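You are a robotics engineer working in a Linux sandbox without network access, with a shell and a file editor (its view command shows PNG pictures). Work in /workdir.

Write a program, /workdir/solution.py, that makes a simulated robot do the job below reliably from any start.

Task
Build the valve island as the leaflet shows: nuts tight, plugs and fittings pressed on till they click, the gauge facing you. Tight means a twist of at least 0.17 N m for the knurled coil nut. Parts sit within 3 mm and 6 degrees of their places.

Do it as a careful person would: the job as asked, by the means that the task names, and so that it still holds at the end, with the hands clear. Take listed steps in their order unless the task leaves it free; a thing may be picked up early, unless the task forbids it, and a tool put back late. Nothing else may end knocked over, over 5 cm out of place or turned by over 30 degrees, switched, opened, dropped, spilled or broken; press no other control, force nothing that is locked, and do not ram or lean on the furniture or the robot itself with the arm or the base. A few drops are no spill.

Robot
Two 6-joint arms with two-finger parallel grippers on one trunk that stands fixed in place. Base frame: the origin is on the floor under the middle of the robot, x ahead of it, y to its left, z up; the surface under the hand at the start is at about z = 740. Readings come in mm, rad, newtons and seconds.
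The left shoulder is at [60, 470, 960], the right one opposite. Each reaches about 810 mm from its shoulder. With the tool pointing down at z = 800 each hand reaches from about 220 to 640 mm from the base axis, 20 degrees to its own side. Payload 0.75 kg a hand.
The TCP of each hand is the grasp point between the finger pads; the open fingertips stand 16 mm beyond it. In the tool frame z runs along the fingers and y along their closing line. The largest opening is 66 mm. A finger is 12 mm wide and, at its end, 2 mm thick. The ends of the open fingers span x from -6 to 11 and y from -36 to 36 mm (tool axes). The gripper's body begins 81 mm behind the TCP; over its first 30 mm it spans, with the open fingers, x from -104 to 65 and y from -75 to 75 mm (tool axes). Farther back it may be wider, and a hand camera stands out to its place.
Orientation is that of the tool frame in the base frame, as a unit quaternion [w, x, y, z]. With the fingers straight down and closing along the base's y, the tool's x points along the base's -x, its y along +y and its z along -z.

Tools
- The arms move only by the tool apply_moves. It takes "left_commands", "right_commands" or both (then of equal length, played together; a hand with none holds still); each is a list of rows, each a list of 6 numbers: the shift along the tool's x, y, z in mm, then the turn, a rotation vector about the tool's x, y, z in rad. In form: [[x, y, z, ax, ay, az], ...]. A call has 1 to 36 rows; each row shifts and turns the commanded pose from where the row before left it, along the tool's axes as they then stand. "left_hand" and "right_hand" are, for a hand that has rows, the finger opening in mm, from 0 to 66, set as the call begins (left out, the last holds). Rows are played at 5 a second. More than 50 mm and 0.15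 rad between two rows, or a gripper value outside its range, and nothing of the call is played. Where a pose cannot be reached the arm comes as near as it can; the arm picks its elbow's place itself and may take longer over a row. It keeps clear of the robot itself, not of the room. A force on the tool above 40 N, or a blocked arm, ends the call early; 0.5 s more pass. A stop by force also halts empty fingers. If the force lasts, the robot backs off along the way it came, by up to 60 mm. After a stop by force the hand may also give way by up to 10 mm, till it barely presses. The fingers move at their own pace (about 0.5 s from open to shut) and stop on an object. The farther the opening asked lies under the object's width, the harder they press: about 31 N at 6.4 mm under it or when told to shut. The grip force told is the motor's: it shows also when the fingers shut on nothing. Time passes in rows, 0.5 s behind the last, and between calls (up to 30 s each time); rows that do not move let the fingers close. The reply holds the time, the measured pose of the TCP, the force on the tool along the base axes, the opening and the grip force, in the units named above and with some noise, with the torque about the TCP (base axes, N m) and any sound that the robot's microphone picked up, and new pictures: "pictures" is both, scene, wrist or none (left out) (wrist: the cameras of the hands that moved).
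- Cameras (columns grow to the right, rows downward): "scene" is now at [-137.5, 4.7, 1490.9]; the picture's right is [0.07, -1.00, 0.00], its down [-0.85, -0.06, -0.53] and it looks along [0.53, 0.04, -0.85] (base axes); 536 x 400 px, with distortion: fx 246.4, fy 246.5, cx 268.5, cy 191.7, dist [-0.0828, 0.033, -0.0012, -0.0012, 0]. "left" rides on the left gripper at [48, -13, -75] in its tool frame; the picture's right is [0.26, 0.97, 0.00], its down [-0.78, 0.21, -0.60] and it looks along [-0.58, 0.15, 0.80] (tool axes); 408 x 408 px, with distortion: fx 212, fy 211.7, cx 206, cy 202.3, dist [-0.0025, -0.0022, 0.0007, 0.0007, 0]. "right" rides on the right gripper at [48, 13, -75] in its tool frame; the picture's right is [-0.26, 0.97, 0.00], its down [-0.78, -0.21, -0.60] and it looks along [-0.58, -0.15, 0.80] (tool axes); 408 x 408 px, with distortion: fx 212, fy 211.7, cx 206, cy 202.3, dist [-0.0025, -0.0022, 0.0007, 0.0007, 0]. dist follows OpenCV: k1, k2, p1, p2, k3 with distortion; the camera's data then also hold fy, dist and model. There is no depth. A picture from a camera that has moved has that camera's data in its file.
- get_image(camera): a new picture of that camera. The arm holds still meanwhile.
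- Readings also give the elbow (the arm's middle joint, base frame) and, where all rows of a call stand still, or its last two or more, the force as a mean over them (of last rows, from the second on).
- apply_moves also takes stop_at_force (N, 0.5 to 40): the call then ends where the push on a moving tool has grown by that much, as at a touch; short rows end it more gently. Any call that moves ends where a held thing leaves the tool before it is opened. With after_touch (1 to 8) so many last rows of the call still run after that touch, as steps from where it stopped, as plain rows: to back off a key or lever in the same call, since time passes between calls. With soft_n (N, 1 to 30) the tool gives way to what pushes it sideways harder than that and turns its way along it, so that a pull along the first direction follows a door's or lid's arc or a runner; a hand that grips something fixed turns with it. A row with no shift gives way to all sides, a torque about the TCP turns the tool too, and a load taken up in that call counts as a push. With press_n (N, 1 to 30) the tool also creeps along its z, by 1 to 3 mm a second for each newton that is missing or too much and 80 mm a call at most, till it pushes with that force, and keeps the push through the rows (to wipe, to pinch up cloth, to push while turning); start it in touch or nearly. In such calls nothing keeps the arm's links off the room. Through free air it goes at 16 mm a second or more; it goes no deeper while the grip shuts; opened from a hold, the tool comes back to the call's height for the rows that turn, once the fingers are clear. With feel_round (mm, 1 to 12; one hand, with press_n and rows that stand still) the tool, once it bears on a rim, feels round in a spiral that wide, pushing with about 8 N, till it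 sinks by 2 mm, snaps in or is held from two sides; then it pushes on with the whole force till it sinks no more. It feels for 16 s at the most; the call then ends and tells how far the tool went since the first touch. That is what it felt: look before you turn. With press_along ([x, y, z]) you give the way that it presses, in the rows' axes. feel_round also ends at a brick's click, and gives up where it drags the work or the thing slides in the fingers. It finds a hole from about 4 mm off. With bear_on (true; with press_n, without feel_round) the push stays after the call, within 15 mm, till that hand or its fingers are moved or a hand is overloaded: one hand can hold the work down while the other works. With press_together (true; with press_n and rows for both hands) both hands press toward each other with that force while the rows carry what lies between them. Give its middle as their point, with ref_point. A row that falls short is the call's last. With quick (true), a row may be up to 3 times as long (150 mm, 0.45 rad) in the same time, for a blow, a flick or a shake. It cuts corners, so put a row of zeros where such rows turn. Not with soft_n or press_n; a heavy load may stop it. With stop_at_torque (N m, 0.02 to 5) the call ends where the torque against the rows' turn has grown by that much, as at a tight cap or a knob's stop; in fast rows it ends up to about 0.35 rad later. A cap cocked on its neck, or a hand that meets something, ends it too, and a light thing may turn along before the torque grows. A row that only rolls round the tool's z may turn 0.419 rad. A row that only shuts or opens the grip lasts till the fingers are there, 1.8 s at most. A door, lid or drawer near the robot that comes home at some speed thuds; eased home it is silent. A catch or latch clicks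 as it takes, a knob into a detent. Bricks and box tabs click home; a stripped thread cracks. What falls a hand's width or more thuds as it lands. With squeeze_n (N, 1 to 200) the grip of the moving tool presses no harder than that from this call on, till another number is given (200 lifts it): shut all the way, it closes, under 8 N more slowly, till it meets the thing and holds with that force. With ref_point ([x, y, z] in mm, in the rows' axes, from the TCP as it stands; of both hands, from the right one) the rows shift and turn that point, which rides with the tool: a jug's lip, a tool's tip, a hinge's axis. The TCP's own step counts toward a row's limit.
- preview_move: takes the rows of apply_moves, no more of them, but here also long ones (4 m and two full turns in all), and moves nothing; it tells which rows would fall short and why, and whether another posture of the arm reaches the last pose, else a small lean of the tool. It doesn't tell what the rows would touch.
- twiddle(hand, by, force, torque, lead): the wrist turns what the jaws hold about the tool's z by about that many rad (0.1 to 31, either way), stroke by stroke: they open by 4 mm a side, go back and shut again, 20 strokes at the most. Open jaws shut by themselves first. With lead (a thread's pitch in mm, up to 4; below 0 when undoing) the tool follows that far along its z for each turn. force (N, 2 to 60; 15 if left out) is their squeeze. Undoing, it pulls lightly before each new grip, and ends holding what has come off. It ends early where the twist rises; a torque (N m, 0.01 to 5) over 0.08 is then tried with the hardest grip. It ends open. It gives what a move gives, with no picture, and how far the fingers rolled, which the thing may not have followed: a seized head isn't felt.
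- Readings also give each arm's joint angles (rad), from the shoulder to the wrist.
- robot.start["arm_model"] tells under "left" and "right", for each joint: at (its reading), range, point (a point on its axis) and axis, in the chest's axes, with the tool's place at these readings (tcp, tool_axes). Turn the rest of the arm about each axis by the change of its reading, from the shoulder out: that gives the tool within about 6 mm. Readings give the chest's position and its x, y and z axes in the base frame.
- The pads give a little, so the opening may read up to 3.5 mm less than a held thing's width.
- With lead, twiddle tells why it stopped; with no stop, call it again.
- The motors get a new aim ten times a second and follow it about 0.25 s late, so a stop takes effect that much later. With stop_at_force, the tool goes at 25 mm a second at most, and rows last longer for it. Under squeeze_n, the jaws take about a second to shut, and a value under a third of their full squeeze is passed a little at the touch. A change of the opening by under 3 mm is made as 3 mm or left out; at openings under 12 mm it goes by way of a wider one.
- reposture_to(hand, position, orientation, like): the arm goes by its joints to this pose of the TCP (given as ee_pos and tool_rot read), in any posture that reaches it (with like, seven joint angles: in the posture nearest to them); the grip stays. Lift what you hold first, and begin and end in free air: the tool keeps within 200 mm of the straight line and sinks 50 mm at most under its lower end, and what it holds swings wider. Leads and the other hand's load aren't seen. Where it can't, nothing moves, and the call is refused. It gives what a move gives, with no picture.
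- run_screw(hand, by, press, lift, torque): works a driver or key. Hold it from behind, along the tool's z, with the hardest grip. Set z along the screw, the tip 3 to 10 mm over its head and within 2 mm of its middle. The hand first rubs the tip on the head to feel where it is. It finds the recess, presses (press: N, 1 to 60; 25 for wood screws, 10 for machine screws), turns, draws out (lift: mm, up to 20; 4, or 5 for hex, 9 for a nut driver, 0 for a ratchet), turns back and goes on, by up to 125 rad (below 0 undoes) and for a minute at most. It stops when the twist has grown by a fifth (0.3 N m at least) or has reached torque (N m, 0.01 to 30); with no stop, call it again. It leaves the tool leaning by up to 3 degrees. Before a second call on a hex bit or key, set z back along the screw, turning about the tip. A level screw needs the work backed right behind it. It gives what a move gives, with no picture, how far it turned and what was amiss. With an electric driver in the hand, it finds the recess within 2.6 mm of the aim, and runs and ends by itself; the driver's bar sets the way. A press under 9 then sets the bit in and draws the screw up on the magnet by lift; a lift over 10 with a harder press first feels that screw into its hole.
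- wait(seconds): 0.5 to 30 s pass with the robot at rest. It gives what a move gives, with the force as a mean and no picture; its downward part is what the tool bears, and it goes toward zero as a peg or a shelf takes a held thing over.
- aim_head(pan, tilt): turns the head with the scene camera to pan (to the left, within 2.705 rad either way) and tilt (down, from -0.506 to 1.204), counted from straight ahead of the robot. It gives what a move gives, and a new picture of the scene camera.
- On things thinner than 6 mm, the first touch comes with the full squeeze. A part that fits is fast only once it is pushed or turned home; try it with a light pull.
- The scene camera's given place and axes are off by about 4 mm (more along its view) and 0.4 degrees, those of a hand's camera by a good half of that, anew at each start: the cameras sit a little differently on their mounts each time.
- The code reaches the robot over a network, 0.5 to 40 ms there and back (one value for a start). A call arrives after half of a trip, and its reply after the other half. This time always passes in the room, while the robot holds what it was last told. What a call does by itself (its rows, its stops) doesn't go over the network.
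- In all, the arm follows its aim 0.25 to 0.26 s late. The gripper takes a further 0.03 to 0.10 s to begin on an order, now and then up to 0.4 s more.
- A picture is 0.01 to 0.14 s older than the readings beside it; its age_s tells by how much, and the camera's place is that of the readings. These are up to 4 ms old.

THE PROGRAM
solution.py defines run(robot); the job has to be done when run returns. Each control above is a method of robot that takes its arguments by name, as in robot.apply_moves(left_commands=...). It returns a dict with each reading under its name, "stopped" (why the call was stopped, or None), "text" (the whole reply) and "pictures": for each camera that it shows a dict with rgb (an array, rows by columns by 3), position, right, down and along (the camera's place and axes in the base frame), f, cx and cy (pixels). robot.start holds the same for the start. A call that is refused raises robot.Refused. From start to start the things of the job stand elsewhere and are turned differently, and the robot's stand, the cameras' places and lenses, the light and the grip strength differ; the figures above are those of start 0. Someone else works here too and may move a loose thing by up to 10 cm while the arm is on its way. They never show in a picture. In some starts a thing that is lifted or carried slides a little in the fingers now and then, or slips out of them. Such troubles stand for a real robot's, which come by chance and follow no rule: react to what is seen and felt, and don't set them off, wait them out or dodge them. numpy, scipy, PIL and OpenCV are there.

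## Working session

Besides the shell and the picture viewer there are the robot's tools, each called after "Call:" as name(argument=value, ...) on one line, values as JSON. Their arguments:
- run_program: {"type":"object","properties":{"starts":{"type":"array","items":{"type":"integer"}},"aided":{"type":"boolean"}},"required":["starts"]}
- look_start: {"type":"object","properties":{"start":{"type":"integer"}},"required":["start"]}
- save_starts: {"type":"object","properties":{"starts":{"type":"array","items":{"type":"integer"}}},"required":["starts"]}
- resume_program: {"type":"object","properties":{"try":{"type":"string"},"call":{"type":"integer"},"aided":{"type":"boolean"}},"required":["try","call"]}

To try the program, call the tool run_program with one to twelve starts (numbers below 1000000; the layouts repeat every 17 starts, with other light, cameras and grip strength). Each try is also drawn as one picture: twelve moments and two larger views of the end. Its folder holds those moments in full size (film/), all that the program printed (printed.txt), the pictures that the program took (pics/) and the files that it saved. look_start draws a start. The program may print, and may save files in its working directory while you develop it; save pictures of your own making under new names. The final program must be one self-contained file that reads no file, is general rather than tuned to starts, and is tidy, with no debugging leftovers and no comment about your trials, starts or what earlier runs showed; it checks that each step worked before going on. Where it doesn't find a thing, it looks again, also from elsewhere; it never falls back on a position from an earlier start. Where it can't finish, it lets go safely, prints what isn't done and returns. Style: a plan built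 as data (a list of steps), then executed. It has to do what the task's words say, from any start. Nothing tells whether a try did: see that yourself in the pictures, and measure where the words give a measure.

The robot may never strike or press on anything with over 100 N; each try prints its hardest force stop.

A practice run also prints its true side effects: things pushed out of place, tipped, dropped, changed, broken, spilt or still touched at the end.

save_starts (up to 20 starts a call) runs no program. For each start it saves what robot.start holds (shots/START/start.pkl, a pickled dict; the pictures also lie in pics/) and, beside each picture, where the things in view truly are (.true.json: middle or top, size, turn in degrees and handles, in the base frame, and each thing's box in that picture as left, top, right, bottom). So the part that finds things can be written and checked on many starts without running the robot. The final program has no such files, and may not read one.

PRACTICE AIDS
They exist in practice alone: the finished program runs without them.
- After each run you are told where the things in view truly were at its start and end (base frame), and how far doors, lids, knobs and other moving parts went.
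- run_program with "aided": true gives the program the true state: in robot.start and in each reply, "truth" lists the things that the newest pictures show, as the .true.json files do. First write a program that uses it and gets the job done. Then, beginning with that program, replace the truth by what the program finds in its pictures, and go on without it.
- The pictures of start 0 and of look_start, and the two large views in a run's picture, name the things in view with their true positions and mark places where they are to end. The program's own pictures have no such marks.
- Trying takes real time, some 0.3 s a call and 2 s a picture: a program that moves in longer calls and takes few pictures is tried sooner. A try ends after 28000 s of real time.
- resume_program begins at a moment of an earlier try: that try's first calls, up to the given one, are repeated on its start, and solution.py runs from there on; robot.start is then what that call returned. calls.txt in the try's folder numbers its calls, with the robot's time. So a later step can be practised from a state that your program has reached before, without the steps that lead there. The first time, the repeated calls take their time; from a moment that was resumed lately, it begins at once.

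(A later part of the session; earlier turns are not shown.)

```bash
cd /workdir; ls; ls src dev runs; cat src/a_geom.py src/b_parts.py
```

```text
dev
pics
runs
shots
solution.py
src
start0
tmp
dev:
base.py
build.py
bundle.py
cal.py
e1.py
e2.py
e3.py
e4.py
fcal.py
kcal.py
kin.py
lib.py
mont.py
pmodels.py
util.py
x1.py
x2.py
xb.py

runs:
002_start1
003_start0
004_start0
005_start0
006_start0
007_start0
008_start0
009_start0

src:
a_geom.py
b_parts.py
c_view.py
d_arm.py
import functools
import itertools
import math

import cv2
import numpy as np
from scipy.spatial import ConvexHull
from scipy.spatial.transform import Rotation

# ---------------------------------------------------------------- frames

X, Y, Z = np.eye(3)


def unit(v):
    return v / np.maximum(np.linalg.norm(v, axis=-1, keepdims=True), 1e-12)


def rot(vector):
    """Rotation matrix of a rotation vector in radians."""
    return Rotation.from_rotvec(vector).as_matrix()


def rotvec(matrix):
    return Rotation.from_matrix(matrix).as_rotvec()


def frame(position=(0, 0, 0), rotation=None):
    T = np.eye(4)
    T[:3, 3] = position
    if rotation is not None:
        T[:3, :3] = rotation
    return T


def shift(x=0.0, y=0.0, z=0.0):
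    return frame((x, y, z))


def hinge(axis, angle):
    """Turn about the x, y or z axis (0, 1, 2) by an angle in radians."""
    T = np.eye(4)
    i, j = (axis + 1) % 3, (axis + 2) % 3
    T[i, i] = T[j, j] = math.cos(angle)
    T[j, i] = math.sin(angle)
    T[i, j] = -T[j, i]
    return T


def turn(axis, degrees):
    return hinge(int(axis.argmax()), math.radians(degrees))


def inv(T):
    return frame(-T[:3, :3].T @ T[:3, 3], T[:3, :3].T)


def apply(T, points):
    return np.asarray(points, float) @ T[:3, :3].T + T[:3, 3]


def twist(T):
    """Shift (mm) and rotation vector (rad) of a frame, as six numbers."""
    return np.r_[T[:3, 3], rotvec(T[:3, :3])]


def untwist(six):
    return frame(six[:3], rot(six[3:]))


def gap(A, B):
    """Distance (mm) and angle (degrees) between two frames."""
    cos = (np.trace(A[:3, :3].T @ B[:3, :3]) - 1) / 2
    return np.linalg.norm(A[:3, 3] - B[:3, 3]), np.degrees(np.arccos(np.clip(cos, -1, 1)))


def blend(A, B, share):
    """The frame part of the way from A to B."""
    return A @ untwist(share * twist(inv(A) @ B))


def heading(T):
    """Direction of a frame's x axis seen from above, in degrees."""
    return np.degrees(np.arctan2(T[1, 0], T[0, 0]))


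def slant(T):
    """Angle of a frame's z axis from the vertical, in degrees."""
    return np.degrees(np.arccos(np.clip(T[2, 2], -1, 1)))


def wrap(degrees):
    return (degrees + 180) % 360 - 180


# ---------------------------------------------------------------- shapes

class Solid:
    """A convex piece: bounding planes, and points along its sharp edges."""

    def __init__(self, corners, colour, points, tangents, barrel=None):
        planes = ConvexHull(corners).equations
        planes = planes[np.unique(planes.round(4) + 0.0, axis=0, return_index=True)[1]]
        self.normals, self.offsets = planes[:, :3], -planes[:, 3]
        self.centre = (corners.min(0) + corners.max(0)) / 2
        self.radius = np.linalg.norm(corners - self.centre, axis=1).max()
        self.corners, self.colour = corners, np.array(colour, float)
        self.points, self.tangents, self.barrel = points, tangents, barrel

    def outline(self, eye):
        """Edge points and their tangents, with a barrel's contour as seen from the eye."""
        if self.barrel is None:
            return self.points, self.tangents
        start, end, r0, r1 = self.barrel
        axis = unit(end - start)
        toward = eye - start - axis * ((eye - start) @ axis)
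        distance = np.linalg.norm(toward)
        level = r0 + (r1 - r0) * ((eye - start) @ axis) / np.linalg.norm(end - start)
        cos = np.clip(level / max(distance, 1e-6), -1, 1)
        toward = unit(toward)
        sides = [cos * toward + s * np.sqrt(1 - cos * cos) * np.cross(axis, toward) for s in (1, -1)]
        points, tangents = along_lines([(start + r0 * n, end + r1 * n) for n in sides])
        return np.vstack([self.points, points]), np.vstack([self.tangents, tangents])


def along_lines(lines, spacing=1.5):
    points, tangents = [np.zeros((0, 3))], [np.zeros((0, 3))]
    for a, b in lines:
        count = int(np.linalg.norm(b - a) / spacing + 0.37)
        points.append(a + np.outer((np.arange(count) + 0.5) / max(count, 1), b - a))
        tangents.append(np.tile(unit(b - a), (count, 1)))
    return np.vstack(points), np.vstack(tangents)


def box(x0, x1, y0, y1, z0, z1, colour, spacing=1.5):
    corners = np.array([(x, y, z) for x in (x0, x1) for y in (y0, y1) for z in (z0, z1)], float)
    thin = [bit for bit, size in ((4, x1 - x0), (2, y1 - y0), (1, z1 - z0)) if abs(size) < 0.5]
    lines = [(corners[i], corners[i | bit]) for bit in (1, 2, 4) for i in range(8)
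             if not i & bit and all(i & t for t in thin)]
    return Solid(corners, colour, *along_lines(lines, spacing))


def rod(start, end, radius, colour, end_radius=None, rims=(0, 1)):
    start, end = np.array(start, float), np.array(end, float)
    radii = (radius, radius if end_radius is None else end_radius)
    axis = unit(end - start)
    u = unit(np.cross(axis, X if abs(axis[0]) < 0.9 else Y))

    def ring(count):
        angles = np.arange(count) * 2 * np.pi / count
        return np.outer(np.cos(angles), u) + np.outer(np.sin(angles), np.cross(axis, u))

    corners = np.vstack([start + radii[0] * ring(20), end + radii[1] * ring(20)])
    spokes = ring(int(np.clip(radius * 4.2 + 0.37, 12, 60)))
    if np.linalg.norm(end - start) < 0.5:
        rims = (1,)
    points = np.vstack([np.zeros((0, 3))] + [(start, end)[i] + radii[i] * spokes for i in rims])
    return Solid(corners, colour, points, np.tile(np.cross(axis, spokes), (len(rims), 1)), (start, end) + radii)


def post(x, y, z0, z1, radius, colour, **more):
    return rod((x, y, z0), (x, y, z1), radius, colour, **more)


def lump(corners, colour, lines=()):
    corners = np.array(corners, float)
    return Solid(corners, colour, *along_lines([(corners[i], corners[j]) for i, j in lines]))


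def cast(bodies, eye, rays):
    """First hit of unit rays on (shape, pose) bodies: distance, number of the solid (-1 for
    none) and surface normal."""
    depth, struck = np.full(len(rays), 1e4), np.full(len(rays), -1)
    normal = np.tile(Z, (len(rays), 1))
    number = -1
    for shape, pose in bodies:
        origin, directions = apply(inv(pose), eye), rays @ pose[:3, :3]
        for number, solid in enumerate(shape, number + 1):
            offset = solid.centre - origin
            ahead = directions @ offset
            near = np.flatnonzero((offset @ offset - ahead ** 2 < solid.radius ** 2) & (ahead > -solid.radius))
            if not len(near):
                continue
            slope = directions[near] @ solid.normals.T
            slope[np.abs(slope) < 1e-9] = 1e-9
            reach = (solid.offsets - solid.normals @ origin) / slope
            entering = np.where(slope < 0, reach, -np.inf)
            enter, leave = entering.max(1), np.where(slope > 0, reach, np.inf).min(1)
            hit = (enter < leave) & (enter > 0) & (enter < depth[near])
            depth[near[hit]], struck[near[hit]] = enter[hit], number
            normal[near[hit]] = solid.normals[entering[hit].argmax(1)] @ pose[:3, :3].T
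    return depth, struck, normal


def clearance(points, bodies):
    """The least distance (a lower bound; negative inside) from points to (shape, pose) bodies."""
    least = 100.0
    for shape, pose in bodies:
        local = apply(inv(pose), points)
        for solid in shape:
            near = local[((local - solid.centre) ** 2).sum(1) < (solid.radius + max(least, 0)) ** 2]
            if len(near):
                least = min(least, (near @ solid.normals.T - solid.offsets).max(1).min())
    return least


# ---------------------------------------------------------------- the things of the job
# Each shape stands as it will on the island: x away from the robot, y to the left, z up.

TABLE = 740.0
BLACK, DARK, HOLE, GREY = (35, 35, 35), (58, 57, 59), (5, 5, 5), (150, 148, 155)
STEEL, ALUMINIUM, BRASS, BRONZE = (150, 150, 150), (185, 183, 185), (190, 160, 60), (175, 115, 45)
WOOD, WHITE, ORANGE, RING = (225, 160, 90), (215, 210, 205), (250, 160, 50), (60, 135, 225)
TINTS = {"blue": (55, 110, 205), "green": (50, 150, 85), "red": (210, 65, 55)}

STATIONS = {"blue": 55.0, "green": 0.0, "red": -55.0}
PORTS = {"rear left": (22, 105), "front left": (-22, 105), "rear right": (26, -105), "front right": (-26, -105)}
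DECK, POST_X, POST_TOP, PORT_TOP = 27.6, 14.0, 67.3, 11.6


def disc(x, y, z, radius, colour):
    return post(x, y, z - 0.1, z + 0.05, radius, colour)


def manifold_shape():
    """The origin is in the middle of the deck."""
    shape = [box(-44.2, 44, -124.5, 124.5, -DECK, 0, ALUMINIUM, 2.5)]
    shape += [box(-11.6, 11.6, y - 11, y + 11, -DECK, 4.2 - DECK, ALUMINIUM) for y in (-135.6, 135.6)]
    for colour, y in STATIONS.items():
        shape += [box(-24.6, 30.8, y - 12.9, y + 12.9, -0.1, 0.1, DARK),
                  box(-30.8, -24.6, y - 12.9, y + 12.9, -0.1, 0.1, TINTS[colour]),
                  box(-44.3, -44.1, y - 21, y + 21, -23.6, -6.9, TINTS[colour]),
                  post(POST_X, y, 0, POST_TOP, 4.1, STEEL, rims=(1,)),
                  post(-18, y, 0, 27.9, 2.4, STEEL, rims=(1,))]
    for x, y in PORTS.values():
        shape += [post(x, y, 0, PORT_TOP - 2, 7.7, BRASS, rims=(0,)),
                  post(x, y, PORT_TOP - 2, PORT_TOP, 7.8, RING, rims=(1,)),
                  disc(x, y, PORT_TOP, 4.3, (70, 60, 40))]
    return shape


def valve_shape(colour):
    """The origin is at the foot of the large hole."""
    return [box(-46, 18, -14, 14, 0, 26, TINTS[colour]), disc(0, 0, 26, 4.5, HOLE), disc(-32, 0, 26, 2.75, HOLE),
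            box(-46.1, -45.9, -12, 12, 13.6, 24, WHITE), rod((-45.9, 0, 7.5), (-46.2, 0, 7.5), 3, (190, 180, 70))]


SHAPES = {
    "manifold": manifold_shape(),
    "block": [box(-49.8, 49.8, -64.8, 64.8, 0, 18.3, WOOD, 2.5)],
    "coil": [box(-14.8, 15, -14, 14, 0, 30, DARK), box(-45.8, -14.8, -13.9, 13.9, 0, 10.8, DARK),
             disc(0, 0, 30, 4.5, HOLE), box(-36.3, -29.5, -5.7, 5.7, 10.8, 17.5, BRASS)],
    "nut": [post(0, 0, 0, 15.2, 11.2, BRASS)],
    "plug": [box(-10.7, 10.7, -10.6, 10.6, 0, 27.5, GREY), rod((-10.7, 0, 18.1), (-16.8, 0, 18.1), 6.6, BLACK),
             rod((-16.8, 0, 18.1), (-20.6, 0, 18.1), 4.9, BLACK), post(0, 0, 27.5, 28.3, 2.3, ORANGE, rims=(1,))],
    "silencer": [post(0, 0, 11, 46, 7.75, BRONZE, end_radius=6.8), post(0, 0, 0, 11, 4, BRONZE, rims=(0,))],
    "elbow": [post(0, 0, 11, 35, 7.1, BLACK, rims=(0,)), rod((0, 0, 27.9), (0, -18.3, 27.9), 7.2, BLACK, rims=(1,)),
              rod((0, -18.3, 27.9), (0, -21.1, 27.9), 6.6, RING, rims=(1,)), post(0, 0, 0, 11, 4, BLACK, rims=(0,))],
    "gauge": [rod((9.5, 0, 42), (-9.5, 0, 42), 20, BLACK), rod((-9.4, 0, 42), (-9.6, 0, 42), 17.8, WHITE),
              box(-5.8, 5.8, -5.8, 5.8, 11, 24, BRONZE), post(0, 0, 0, 11, 4, BRONZE, rims=(0,))],
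}
SHAPES.update({colour + " valve": valve_shape(colour) for colour in TINTS})


@functools.lru_cache(maxsize=200)
def finger_shape(opening):
    """Both fingers in the tool frame."""
    shape = []
    for side in (1, -1):
        def out(y):
            return side * (opening / 2 + y)

        blade = [(x, out(y), 16.2) for y in (-0.1, 1.7) for x in (8.4, -1.5)]
        blade += [(23, out(6.05), -50), (-24.6, out(6.05), -50), (22.1, out(28.7), -50), (-24.6, out(28.7), -50)]
        shape += [lump(blade, BLACK, [(0, 1), (1, 5), (2, 6)]),
                  rod((16.2, out(7), -49), (16.2, out(25.5), -49), 10.6, BLACK, rims=()),
                  lump(list(itertools.product((-20, 19), (out(7), out(25.7)), (-81, -50))), BLACK)]
    return shape
```

```bash
cd /workdir; cat src/c_view.py src/d_arm.py
```

```text
# ---------------------------------------------------------------- fitting models to pictures

MAT = (160, 190, 165)


class View:
    """A picture together with the pose of its camera."""

    def __init__(self, picture, pose=None):
        self.rgb = picture["rgb"].astype(np.float32)
        self.soft = cv2.GaussianBlur(self.rgb, (0, 0), 0.7)
        self.focal = np.array([picture["f"], picture.get("fy", picture["f"])])
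        self.centre = np.array([picture["cx"], picture["cy"]])
        self.dist = np.array(picture.get("dist", np.zeros(5)), float)
        self.pose = self.told_pose(picture) if pose is None else pose

    @staticmethod
    def told_pose(picture):
        axes = np.array([picture["right"], picture["down"], picture["along"]]).T
        return frame(picture["position"], rot(rotvec(axes)))

    def project(self, points):
        local = apply(inv(self.pose), points)
        depth = np.maximum(local[..., 2], 1e-3)
        x, y = np.clip(local[..., 0] / depth, -2, 2), np.clip(local[..., 1] / depth, -2, 2)
        k1, k2, p1, p2, k3 = self.dist
        r2 = x * x + y * y
        gain = 1 + r2 * (k1 + r2 * (k2 + r2 * k3))
        bent = np.stack([x * gain + 2 * p1 * x * y + p2 * (r2 + 2 * x * x),
                         y * gain + p1 * (r2 + 2 * y * y) + 2 * p2 * x * y], -1)
        return bent * self.focal + self.centre

    def rays(self, pixels):
        plain = (np.reshape(pixels, (-1, 1, 2)) - self.centre) / self.focal
        plain = cv2.undistortPoints(plain, np.eye(3), self.dist).reshape(-1, 2)
        return unit(np.c_[plain, np.ones(len(plain))]) @ self.pose[:3, :3].T

    def inside(self, pixels, margin=4):
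        height, width = self.rgb.shape[:2]
        return np.all((pixels > margin) & (pixels < (width - 1 - margin, height - 1 - margin)), axis=-1)

    def sample(self, pixels, image=None):
        pixels = pixels.astype(np.float32)
        return cv2.remap(self.soft if image is None else image, pixels[..., 0], pixels[..., 1],
                         cv2.INTER_LINEAR, borderMode=cv2.BORDER_REPLICATE)

    def across(self, points, tangents):
        """Pixels of edge points, and the unit normals of the edges in the picture."""
        pixels = self.project(points)
        along = unit(self.project(points + 0.1 * tangents) - pixels)
        return pixels, along[..., ::-1] * (1, -1)


def visible_edges(view, shape, pose, others=()):
    """The shape's edge points that show cleanly: points and tangents in its own frame, the step
    of colour expected across each (zero where only shading makes it), and their indices."""
    eye = view.pose[:3, 3]
    outlines = [solid.outline(apply(inv(pose), eye)) for solid in shape]
    points, tangents = (np.vstack(part) for part in zip(*outlines))
    world = apply(pose, points)
    pixels, normals = view.across(world, tangents @ pose[:3, :3].T)
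    index = np.flatnonzero(view.inside(pixels) & ((world - eye) @ view.pose[:3, 2] > 5))
    if not len(index):
        return points[:0], tangents[:0], points[:0], index
    bodies = [(shape, pose), *others]
    rays = view.rays(pixels[index] + np.array([-2.2, -0.7, 0.7, 2.2, 0])[:, None, None] * normals[index])
    depth, struck, facing = (a.reshape(5, len(index), *a.shape[1:]) for a in cast(bodies, eye, rays))
    colour = np.array([solid.colour for body, _ in bodies for solid in body] + [MAT])[struck]
    own = struck == np.repeat(np.arange(len(shape)), [len(o[0]) for o in outlines])[index]
    distance = np.linalg.norm(world[index] - eye, axis=1)

    def differ(i, j):
        return (np.abs(colour[i] - colour[j]).max(1) > 1) | ((facing[i] * facing[j]).sum(1) < 0.6)

    keep = (depth[4] > distance - 1) & own[1:3].any(0) & (own | (depth > distance - 4)).all(0)
    keep &= (differ(1, 2) | (np.abs(depth[1] - depth[2]) > 6)) & ~differ(0, 1) & ~differ(2, 3)
    shade = np.log(colour * (0.75 + 0.25 * np.clip(facing[..., 2:], 0, 1)) + 20)
    contrast = shade[2] - shade[1]
    chroma = contrast - contrast.mean(1, keepdims=True)
    sure = np.abs(contrast.mean(1)) > 0.6
    tinted = np.linalg.norm(chroma, axis=1) > 0.25
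    expected = np.where(sure[:, None], unit(contrast), np.where(tinted[:, None], unit(chroma), 0))
    index = index[keep]
    return points[index], tangents[index], expected[keep], index


def edge_response(gradient, level, expected):
    """How well a colour gradient agrees with the expected step, relative to the brightness."""
    signed = (gradient * expected).sum(-1)
    plain = np.sqrt((gradient ** 2).sum(-1))
    return np.where(np.abs(expected).sum(-1) > 0, signed, plain) / (level + 25)


def find_edges(view, pixels, normals, expected, reach):
    """Offset (px) along each normal to the best edge within reach, and that edge's strength."""
    steps = np.arange(-reach - 1.5, reach + 1.6, 0.5)
    line = pixels[:, None] + steps[:, None] * normals[:, None]
    side = (normals[:, ::-1] * (1, -1))[:, None]
    profile = sum(view.sample(line + k * side) for k in (-1, 0, 1)) / 3
    gradient = profile[:, 4:] - profile[:, :-4]
    response = edge_response(gradient, profile.mean((1, 2))[:, None], expected[:, None])
    before, here, after = response[:, :-2], response[:, 1:-1], response[:, 2:]
    steps = steps[3:-3]
    peaks = np.where((here >= before) & (here > after) & (here > 0), here, 0)
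    best = (np.sqrt(peaks) * np.exp(-0.5 * (steps / (0.8 * reach)) ** 2)).argmax(1)
    rows = np.arange(len(pixels))
    a, b, c = before[rows, best], here[rows, best], after[rows, best]
    fine = np.clip(0.5 * (a - c) / np.minimum(a - 2 * b + c, -1e-9), -0.5, 0.5)
    return steps[best] + 0.5 * fine, peaks[rows, best]


class Fit:
    """A fitted pose, the share and number of edge points that agree with it, and what the
    picture alone tells about it (an information matrix along the pivot's axes)."""

    def __init__(self, pose, share=0.0, count=0, information=None):
        self.pose, self.share, self.count = pose, share, count
        self.information = np.zeros((6, 6)) if information is None else information


def fit(view, shape, pose, sigma, others=(), reaches=(6, 4, 3, 2, 2), pivot=None, prior=None):
    """Refine a shape's pose on the picture's edges. sigma is the doubt about the prior pose
    (mm, degrees) along the axes of pivot. The share of edge points that agree rates the result."""
    prior = pose if prior is None else prior
    pivot = prior if pivot is None else pivot
    sigma = np.r_[sigma[:3], np.radians(sigma[3:])]
    state = twist(inv(pivot) @ pose @ inv(prior) @ pivot)

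    def placed(six):
        return pivot @ untwist(six) @ inv(pivot) @ prior

    for number, reach in enumerate(reaches):
        pose = placed(state)
        if number % 2 == 0:
            points, tangents, expected, _ = visible_edges(view, shape, pose, others)
        if len(points) < 8:
            return Fit(pose)
        pixels, normals = view.across(apply(pose, points), tangents @ pose[:3, :3].T)
        offset, strength = find_edges(view, pixels, normals, expected, reach)
        nudges = np.diag([1e-2] * 3 + [1e-4] * 3)
        slopes = np.stack([((view.project(apply(placed(state + d), points)) - pixels) * normals).sum(1) / d.max()
                           for d in nudges], 1)
        trust = np.clip((strength - 0.02) / 0.15, 0, 1)
        change = np.zeros(6)
        for width in np.geomspace(reach, max(0.2 * reach, 0.5), 6):
            weight = trust / (1 + ((offset - slopes @ change) / width) ** 2) ** 2 / (0.6 + 0.2 * reach) ** 2
            information = (slopes.T * weight) @ slopes
            change = np.linalg.solve(information + np.diag(sigma ** -2.0),
                                     (slopes.T * weight) @ offset - state / sigma ** 2)
        state = state + change
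    agree = (np.abs(offset - slopes @ change) < 1.0) & (strength > 0.04)
    return Fit(placed(state), agree.mean(), int(agree.sum()), information)


def sweep(view, shape, poses, moves, others=(), blur=1.5, keep=3):
    """Coarse search: every pose, shifted by every move; the best few that lie apart."""
    image = cv2.GaussianBlur(view.rgb, (0, 0), blur)
    slopes = [cv2.Sobel(image, cv2.CV_32F, *order) * blur / 4 for order in ((1, 0), (0, 1))]
    level = cv2.GaussianBlur(view.rgb.mean(2), (0, 0), 3)
    found = []
    for pose in poses:
        points, tangents, expected, _ = visible_edges(view, shape, pose, others)
        if len(points) < 8:
            continue
        every = slice(None, None, 1 + len(points) // 250)
        world = apply(pose, points[every])
        normals = view.across(world, tangents[every] @ pose[:3, :3].T)[1]
        pixels = view.project(world + moves[:, None])
        du, dv = (view.sample(pixels, s) for s in slopes)
        brightness = view.sample(pixels, level)
        response = edge_response(du * normals[:, :1] + dv * normals[:, 1:], brightness, expected[every])
        stray = edge_response(dv * normals[:, :1] - du * normals[:, 1:], brightness, np.zeros(3))
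        score = (np.tanh((response - stray) / 0.2) * view.inside(pixels)).sum(1) / (len(world) + 15)
        for i in np.argsort(-score)[:4 * keep]:
            found.append((score[i], shift(*moves[i]) @ pose))
    best = []
    for _, pose in sorted(found, key=lambda entry: -entry[0]):
        if all(np.linalg.norm(twist(inv(other) @ pose) * [1, 1, 1, 20, 20, 20]) > 5 for other in best):
            best.append(pose)
            if len(best) == keep:
                break
    return best


def grid(x, y, step, z=0.0):
    axes = [np.arange(-(r // step), r // step + 1) * step for r in (x, y, z)]
    return np.stack(np.meshgrid(*axes), -1).reshape(-1, 3).astype(float)


# ---------------------------------------------------------------- the arms

class Trouble(Exception):
    """A step did not go as planned."""


class Link:
    """The robot, its newest readings and the sounds heard."""

    def __init__(self, robot):
        self.robot, self.reading, self.sounds = robot, robot.start, []

    def call(self, tool, **arguments):
        try:
            reply = getattr(self.robot, tool)(**arguments)
        except self.robot.Refused as refusal:
            raise Trouble(f"the robot refused a move: {refusal}")
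        if "left_ee_pos" in reply:
            self.reading = reply
        self.sounds += [line for line in reply.get("text", "").splitlines() if line.startswith("sound")]
        return reply

    def picture(self, camera):
        return self.call("get_image", camera=camera)["pictures"][camera]


class Arm:
    """One arm. Its pose is the true one: the readings, corrected by what its camera has seen."""

    UPPER, BEND, FORE, HAND = math.hypot(300, 59.55), math.atan2(59.55, 300), 300.0, 199.75
    LIMITS = np.array([(-3.05, -1.81, 0.04, -3.05, -1.83, -3.05), (3.05, 1.22, 3.1, 3.05, 2.19, 3.05)])
    # How far a joint rests from its command: by gravity, and to either side by friction (rad).
    DROOP = np.array([0, 12, -6, 0, 6, 0]) / 1000
    SLACK = np.array([5, 13, 8, 5, 4.5, 7]) / 1000
    # Doubt about the joints' zeros, their flexing, the shoulder's place, the camera's mount, and
    # what is left over at any one pose.
    DOUBT = np.r_[0.03, 0.02, 0.02, 0.05, 0.04, 0.04, [0.01] * 3, 8, 8, 3, [3.0] * 3, [0.004] * 3,
                  [0.5] * 3, [0.003] * 3]

    def __init__(self, link, name):
        self.link, self.name = link, name
        self.side = 1 if name == "right" else -1
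        self.shoulder = np.array([60, -470 * self.side, 960.0])
        self.told_mount = inv(self.read_pose()) @ View.told_pose(link.reading["pictures"][name])
        self.errors, self.covariance = np.zeros(len(self.DOUBT)), np.diag(self.DOUBT ** 2)
        self.command = self.joints
        self.droop, self.slack, self.bearing = self.DROOP.copy(), self.SLACK.copy(), np.zeros(6)

    # -- kinematics

    def chain(self, q):
        """The frames of shoulder, elbow, wrist and tool."""
        s = self.side
        shoulder = frame(self.shoulder) @ hinge(2, s * q[0]) @ hinge(1, q[1])
        elbow = shoulder @ shift(59.55, 0, 300) @ hinge(1, q[2])
        wrist = elbow @ shift(z=self.FORE) @ hinge(2, s * q[3]) @ hinge(1, q[4])
        return shoulder, elbow, wrist, wrist @ hinge(2, s * q[5]) @ shift(z=self.HAND)

    def forward(self, q):
        return self.chain(q)[3]

    def inverse(self, T):
        """Joint angles for a tool pose, or None beyond the arm's length."""
        w = T[:3, 3] - self.HAND * T[:3, 2] - self.shoulder
        cos = (w @ w - self.UPPER ** 2 - self.FORE ** 2) / (2 * self.UPPER * self.FORE)
        if abs(cos) > 1:
            return None
        bend, waist = math.acos(cos), math.atan2(w[1], w[0])
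        lift = (math.atan2(math.hypot(w[0], w[1]), w[2]) - self.BEND
                - math.atan2(self.FORE * math.sin(bend), self.UPPER + self.FORE * cos))
        M = (hinge(2, waist) @ hinge(1, lift + bend + self.BEND))[:3, :3].T @ T[:3, :3]
        return np.array([self.side * waist, lift, bend + self.BEND, self.side * math.atan2(M[1, 2], M[0, 2]),
                         math.acos(min(M[2, 2], 1)), self.side * math.atan2(M[2, 1], -M[2, 0])])

    def true_pose(self, q, errors=None):
        e = self.errors if errors is None else errors
        shoulder, elbow, wrist, tool = self.chain(q)
        lever = [(tool[:3, 3] - joint[:3, 3]) @ np.cross(Z, joint[:3, 1]) / -500 for joint in (shoulder, elbow, wrist)]
        bent = q + e[:6]
        bent[[1, 2, 4]] += e[6:9] * lever
        return frame(e[9:12]) @ self.forward(bent) @ untwist(e[18:24])

    def solve(self, T):
        """The readings at which the tool truly has this pose, or None."""
        aim = T
        for _ in range(3):
            q = self.inverse(aim)
            if q is None:
                return None
            aim = aim @ inv(self.true_pose(q)) @ T
        return self.inverse(aim)

    def jacobian(self, q, point):
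        """Motion of a point of the tool, and turn of the tool, for each joint's turn."""
        shoulder, elbow, wrist, tool = self.chain(q)
        axes = np.array([self.side * Z, shoulder[:3, 1], elbow[:3, 1], self.side * elbow[:3, 2], wrist[:3, 1],
                         self.side * wrist[:3, 2]])
        pivots = np.array([f[:3, 3] for f in (shoulder, shoulder, elbow, wrist, wrist, wrist)])
        return np.vstack([np.cross(axes, apply(tool, point) - pivots).T, axes.T])

    # -- readings

    def read(self, key):
        return np.array(self.link.reading[f"{self.name}_{key}"], float)

    def read_pose(self):
        w, x, y, z = self.read("tool_rot")
        told = Rotation.from_quat([x, y, z, w]).as_matrix()
        reckoned = self.forward(np.delete(self.read("joint angles"), 2))[:3, :3]
        return frame(self.read("ee_pos"), told @ rot(0.6 * rotvec(told.T @ reckoned)))

    @property
    def joints(self):
        q = np.delete(self.read("joint angles"), 2)
        miss = self.read("ee_pos") - self.forward(q)[:3, 3]
        slopes = self.jacobian(q, np.zeros(3))[:3]
        return q + slopes.T @ np.linalg.solve(slopes @ slopes.T + 100 ** 2 * np.eye(3), miss)

    @property
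    def pose(self):
        return self.true_pose(self.joints)

    @property
    def opening(self):
        return float(self.read("gripper_width"))

    # -- the camera, and calibration by it

    def mount(self, errors=None):
        return self.told_mount @ untwist((self.errors if errors is None else errors)[12:18])

    def fingers(self):
        return finger_shape(round(self.opening, 1)), self.pose

    def view(self, picture=None):
        return View(self.link.picture(self.name) if picture is None else picture, self.pose @ self.mount())

    def forget_local_error(self):
        self.errors[18:], self.covariance[18:], self.covariance[:, 18:] = 0, 0, 0
        self.covariance[18:, 18:] = np.diag(self.DOUBT[18:] ** 2)

    def learn(self, miss_at, information):
        """Kalman update. miss_at gives, for a set of errors, the miss that a picture has measured."""
        nudges = np.diag(self.DOUBT * 1e-3)
        errors = self.errors
        for _ in range(2):
            miss = miss_at(errors)
            slopes = np.stack([(miss_at(errors + d) - miss) / d.max() for d in nudges], 1)
            noise = np.linalg.inv(information + np.diag([1e-4] * 3 + [1.0] * 3))
            gain = self.covariance @ slopes.T @ np.linalg.inv(slopes @ self.covariance @ slopes.T + noise)
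            errors = self.errors - gain @ (miss + slopes @ (self.errors - errors))
        self.errors, self.covariance = errors, self.covariance - gain @ slopes @ self.covariance

    def calibrate_mount(self, view):
        """Find where the camera sits, from the outline of the open fingers."""
        shape, tool = self.fingers()
        seen = fit(view, shape, tool, (3, 3, 3, 0.25, 0.25, 0.25), reaches=(12, 10, 8, 6, 4, 3, 2, 2))
        if seen.share > 0.6:
            in_camera = inv(view.pose) @ seen.pose
            self.learn(lambda e: twist(inv(self.mount(e) @ in_camera)), seen.information / 4)
        return seen.share > 0.6

    # -- motion

    def play(self, commands, opening=None, **options):
        """Send joint commands as rows. Returns why the motion was stopped, or None."""
        rows, last = [], self.command
        for q in commands:
            span = twist(inv(self.forward(last)) @ self.forward(q))
            count = math.ceil(max(np.linalg.norm(span[:3]) / 42, np.linalg.norm(span[3:]) / 0.13,
                                  np.abs(q - last).max() / 0.2, 1e-9))
            poses = [self.forward(last + (q - last) * k / count) for k in range(count + 1)]
            rows += [twist(inv(a) @ b).tolist() for a, b in zip(poses, poses[1:])]
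            last = q
        if opening is not None:
            options[self.name + "_hand"] = float(opening)
        for first in range(0, len(rows), 36):
            reply = self.link.call("apply_moves", **{self.name + "_commands": rows[first:first + 36]}, **options)
            if reply["stopped"]:
                self.command, self.bearing = self.joints, np.zeros(6)
                return reply["stopped"]
        self.command = last
        return None

    def follow(self, path, **options):
        """Go through these joint angles, each joint commanded ahead by its friction."""
        commands, last = [], self.joints
        for q in path:
            self.bearing = np.clip(self.bearing + (q - last) / 0.002, -1, 1)
            commands.append(q - self.droop + self.bearing * self.slack)
            last = q
        return self.play(commands, **options)

    def line(self, goal, step=12.0, start=None):
        """Joint angles along the straight way to a pose."""
        start = self.pose if start is None else start
        distance, angle = gap(start, goal)
        count = math.ceil(max(distance / step, 3 * angle / step, 1e-9))
        path = [self.solve(blend(start, goal, k / count)) for k in range(1, count + 1)]
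        if any(q is None for q in path):
            raise Trouble(f"out of the {self.name} arm's reach")
        return path

    def settle(self, goal, point=(0, 0, 0), within=0.25, angle=0.3, tries=12):
        """Creep until a point of the tool is where the goal pose has it."""
        stuck = np.zeros(6)
        for _ in range(tries):
            q, pose = self.joints, self.pose
            miss = np.r_[apply(goal, point) - apply(pose, point), rotvec(goal[:3, :3] @ pose[:3, :3].T)]
            turned = np.degrees(np.linalg.norm(miss[3:])) > angle
            if np.linalg.norm(miss[:3]) < within and not turned:
                return True
            slopes = self.jacobian(q, point)
            wanted = np.linalg.solve(slopes, miss)
            wanted[3:] *= turned & (np.abs(wanted[3:]) > np.radians(angle) / 2.5)
            wanted[:3] = np.linalg.solve(slopes[:3, :3], miss[:3] - slopes[:3, 3:] @ wanted[3:])
            way = np.sign(wanted) * (np.abs(wanted) > within / 2500)
            reverse = way * (way - self.bearing) * self.slack * 0.85
            stuck *= way == self.bearing
            self.bearing = np.where(way == 0, self.bearing, way)
            if self.play([self.command + way * (np.abs(wanted) + reverse + stuck)]):
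                return False
            moved = (self.joints - q) * way > np.minimum(0.3 * np.abs(wanted), 0.001)
            stuck = np.where(moved, 0, np.minimum(stuck + 0.05 * self.slack, 0.15 * self.slack))
            self.droop = np.where(moved, self.joints - self.command + self.bearing * self.slack, self.droop)
        return False

    def grip(self, opening, **options):
        self.play([self.command] * 2, opening, **options)
```

```bash
cd /workdir; cat dev/xb.py dev/lib.py dev/build.py dev/x2.py dev/mont.py
```

```text
import pickle,time
np.set_printoptions(precision=2,suppress=True,linewidth=200)
DOWN=frame(rotation=np.diag([-1.,1,-1]))
def hand(p,yaw,lean,roll=0): return frame(p)@turn(Z,yaw)@turn(Y,-lean)@DOWN@turn(Z,roll)
M=shift(577,-52.7,767.6)
LOG=[]
_call=Link.call
def call(self,tool,**k):
    r=_call(self,tool,**k);LOG.append((tool,k,{a:b for a,b in r.items() if a!='pictures'}));return r
Link.call=call
def jgo(arm,T):
    q0,q1=arm.joints,arm.solve(T);n=int(np.abs(q1-q0).max()/.08)+4
    arm.forget_local_error()
    return arm.follow([q0+(q1-q0)*(1-np.cos(np.pi*k/n))/2 for k in range(1,n+1)])
def register(arm,view,others=(),first=False):
    others=[arm.fingers(),*others];S=SHAPES['manifold']
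    pivot=frame(apply(view.pose,(0,0,130)))
    starts=[M]
    if first: starts=sweep(view,S,[pivot@turn(Z,a)@inv(pivot)@M for a in (-6,-3,0,3,6)],grid(24,24,2),others)
    s=max((fit(view,S,p,(10,10,10,4,4,4) if first else (3,3,3,1.5,1.5,1.5),others,(8,6,4,3,2,2) if first else (4,3,2,2),pivot,M) for p in starts),key=lambda f:f.count)
    q=arm.joints;rel=inv(view.pose)@s.pose
    print('  reg',round(s.share,2),s.count,twist(inv(pivot)@s.pose@inv(M)@pivot)*[1,1,1,57,57,57],np.sqrt(np.diag(np.linalg.inv(s.information+1e-9*np.eye(6))))*[1,1,1,57,57,57])
    if s.share>.5:
        arm.forget_local_error()
        arm.learn(lambda e:twist(inv(pivot)@arm.true_pose(q,e)@arm.mount(e)@rel@inv(M)@pivot),s.information/4)
        view.pose=arm.pose@arm.mount()
    return s
def miss(arm,T): return np.r_[arm.pose[:3,3]-T[:3,3],np.degrees(rotvec(arm.pose[:3,:3]@T[:3,:3].T))]
import sys,json,pickle,glob,time
sys.path.insert(0,'/workdir/dev')
for f in sorted(glob.glob('/workdir/src/[a-z]_*.py')):
    exec(compile(open(f).read(),f,'exec'))
np.set_printoptions(precision=2,suppress=True,linewidth=200)
from util import loadpic,sheet
def overlay(view,bodies,others=(),s=3,crop=None,flip=True,label=''):
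    im=cv2.resize(view.rgb.astype('u1')[...,::-1],None,fx=s,fy=s,interpolation=cv2.INTER_CUBIC)
    allp=[]
    for k,(shape,pose) in enumerate(bodies):
        pts,tan,ex,_=visible_edges(view,shape,pose,list(others)+[b for j,b in enumerate(bodies) if j!=k])
        if not len(pts): continue
        px=view.project(apply(pose,pts)); allp.append(px)
        for (u,v),e in zip(px,ex):
            cv2.circle(im,(int(((u+.5)*s-.5)*16),int(((v+.5)*s-.5)*16)),12,(0,0,255) if np.abs(e).sum()>0 else (255,0,255),-1,cv2.LINE_AA,4)
    if crop is not None and allp:
        a=np.vstack(allp);lo=np.maximum(a.min(0)-crop,0)*s;hi=(a.max(0)+crop)*s
        im=im[int(lo[1]):int(hi[1]),int(lo[0]):int(hi[0])]
    if flip and view.rgb.shape[0]==view.rgb.shape[1]: im=im[::-1,::-1]
    im=im.copy()
    cv2.putText(im,label,(3,14),0,0.5,(255,0,0),1)
    return im
import sys,glob
# build.py [extra files]: concatenates src/*.py (and extras) into solution.py
s=''.join(open(f).read() for f in sorted(glob.glob('/workdir/src/[a-z]_*.py')))
for f in sys.argv[1:]: s+='\n\n'+open(f).read()
open('/workdir/solution.py','w').write(s)
def run(robot):
    link=Link(robot);L,R=Arm(link,'left'),Arm(link,'right')
    try:
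        jgo(L,hand((400,300,1000),0,0))
        for T in (hand((550,0,890),0,48,180),hand((430,-150,850),0,20,180)):
          jgo(R,T)
          c0=R.joints
          for name,row in (('1e-3mm',[0,.001,0,0,0,0]),('.1mm',[0,.1,0,0,0,0]),('1mm',[0,1,0,0,0,0]),('1e-4rad',[0,0,0,0,1e-4,0]),('2e-3rad',[0,0,0,0,2e-3,0])):
            for k in range(8):
                s=1 if k%2 else -1
                link.call('apply_moves',right_commands=[[s*x for x in row]])
                print(name,((R.joints-c0)*1000).round(1),R.read('ee_pos'))
    finally: pickle.dump(LOG,open('log.pkl','wb'))
import sys,cv2,numpy as np
# usage: mont.py out cols scale files...   (wrist pictures are turned upright)
out,cols,sc=sys.argv[1],int(sys.argv[2]),float(sys.argv[3])
ims=[]
for f in sys.argv[4:]:
    im=cv2.imread(f)
    if im is None: continue
    if im.shape[0]==im.shape[1]==408: im=im[::-1,::-1].copy()
    im=cv2.resize(im,None,fx=sc,fy=sc,interpolation=cv2.INTER_CUBIC)
    cv2.putText(im,f.split('/')[-1][:-4],(3,14),0,0.5,(0,0,255),1)
    ims.append(im)
H=max(i.shape[0] for i in ims);W=max(i.shape[1] for i in ims)
rows=(len(ims)+cols-1)//cols
M=np.zeros((rows*H,cols*W,3),np.uint8)
for k,i in enumerate(ims): M[k//cols*H:k//cols*H+i.shape[0],k%cols*W:k%cols*W+i.shape[1]]=i
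cv2.imwrite(out,M)
```

View /workdir/start0/pics/000_scene.png

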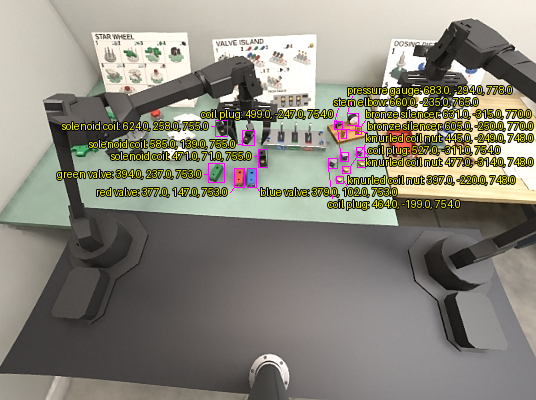

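```bash
cd /workdir; ls tmp pics start0 start0/pics shots/0 shots/0/pics runs/009_start0 runs/008_start0 | head -150; cat shots/0/pics/*scene.true.json | head -c 5000
```

```text
pics:

runs/008_start0:
calls.txt
film
film.png
log.pkl
pics
printed.txt
solution.py

runs/009_start0:
calls.txt
film
film.png
log.pkl
pics
printed.txt
solution.py

shots/0:
pics
start.pkl

shots/0/pics:
000_left.json
000_left.png
000_left.true.json
000_right.json
000_right.png
000_right.true.json
000_scene.json
000_scene.png
000_scene.true.json

start0:
pics

start0/pics:
000_left.json
000_left.png
000_right.json
000_right.png
000_scene.json
000_scene.png

tmp:
a.png
b.png
b2.txt
c0.png
c1.png
c2.png
c3.png
c4.png
cal0.pkl
cal1.pkl
cal2.pkl
lag.pkl
m1.png
m2.png
t.py
t2.py
{"time_s": 0.0, "things": [{"name": "blue valve", "centre": [379.0, 102.0, 753.0], "size": [28.0, 64.0, 26.0], "yaw": -88.0, "tilt": 0, "foot_top_z": [740.0, 766.0], "box": [247, 168, 256, 187]}, {"name": "solenoid coil", "centre": [624.0, 258.0, 755.0], "size": [28.0, 61.0, 30.0], "yaw": -58.0, "tilt": 0, "foot_top_z": [740.0, 770.0], "box": [215, 120, 227, 136]}, {"name": "green valve", "centre": [394.0, 237.0, 753.0], "size": [28.0, 64.0, 26.0], "yaw": -106.0, "tilt": 0, "foot_top_z": [740.0, 766.0], "box": [208, 163, 224, 182]}, {"name": "solenoid coil", "centre": [471.0, 71.0, 755.0], "size": [28.0, 61.0, 30.0], "yaw": -78.0, "tilt": 0, "foot_top_z": [740.0, 770.0], "box": [258, 149, 267, 167]}, {"name": "red valve", "centre": [377.0, 147.0, 753.0], "size": [28.0, 64.0, 26.0], "yaw": -90.0, "tilt": 0, "foot_top_z": [740.0, 766.0], "box": [234, 168, 244, 187]}, {"name": "solenoid coil", "centre": [585.0, 139.0, 755.0], "size": [28.0, 61.0, 30.0], "yaw": -113.0, "tilt": 0, "foot_top_z": [740.0, 770.0], "box": [242, 130, 254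, 145]}, {"name": "knurled coil nut", "centre": [397.0, -220.0, 748.0], "size": [24.0, 23.0, 16.0], "yaw": 121.0, "tilt": 0, "foot_top_z": [740.0, 756.0], "box": [336, 176, 343, 183]}, {"name": "coil plug", "centre": [464.0, -199.0, 754.0], "size": [22.0, 32.0, 28.0], "yaw": -125.0, "tilt": 0, "foot_top_z": [740.0, 768.0], "box": [328, 158, 337, 168]}, {"name": "knurled coil nut", "centre": [477.0, -314.0, 748.0], "size": [24.0, 23.0, 16.0], "yaw": 72.0, "tilt": 0, "foot_top_z": [740.0, 756.0], "box": [357, 160, 365, 167]}, {"name": "coil plug", "centre": [527.0, -311.0, 754.0], "size": [22.0, 32.0, 28.0], "yaw": -113.0, "tilt": 0, "foot_top_z": [740.0, 768.0], "box": [356, 147, 364, 157]}, {"name": "knurled coil nut", "centre": [445.0, -249.0, 748.0], "size": [24.0, 23.0, 16.0], "yaw": 88.0, "tilt": 0, "foot_top_z": [740.0, 756.0], "box": [342, 166, 350, 173]}, {"name": "coil plug", "centre": [499.0, -247.0, 754.0], "size": [22.0, 32.0, 28.0], "yaw": -75.0, "tilt": 0, "foot_top_z": [740.0, 768.0], "box": [340, 152, 348, 161]}, {"name": "bronze silencer", "centre": [605.0, -250.0, 770.0], "size": [16.0, 16.0, 46.0], "yaw": -68.0, "tilt": 0, "foot_top_z": [747.0, 793.0], "box": [341, 129, 346, 138]}, {"name": "bronze silencer", "centre": [631.0, -315.0, 770.0], "size": [16.0, 16.0, 46.0], "yaw": -68.0, "tilt": 0, "foot_top_z": [747.0, 793.0], "box": [355, 126, 361, 134]}, {"name": "stem elbow", "centre": [660.0, -235.0, 765.0], "size": [28.0, 15.0, 36.0], "yaw": -68.0, "tilt": 0, "foot_top_z": [747.0, 783.0], "box": [334, 121, 342, 129]}, {"name": "pressure gauge", "centre": [683.0, -294.0, 778.0], "size": [40.0, 20.0, 62.0], "yaw": -68.0, "tilt": 0, "foot_top_z": [747.0, 809.0], "box": [347, 113, 358, 125]}]}
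```

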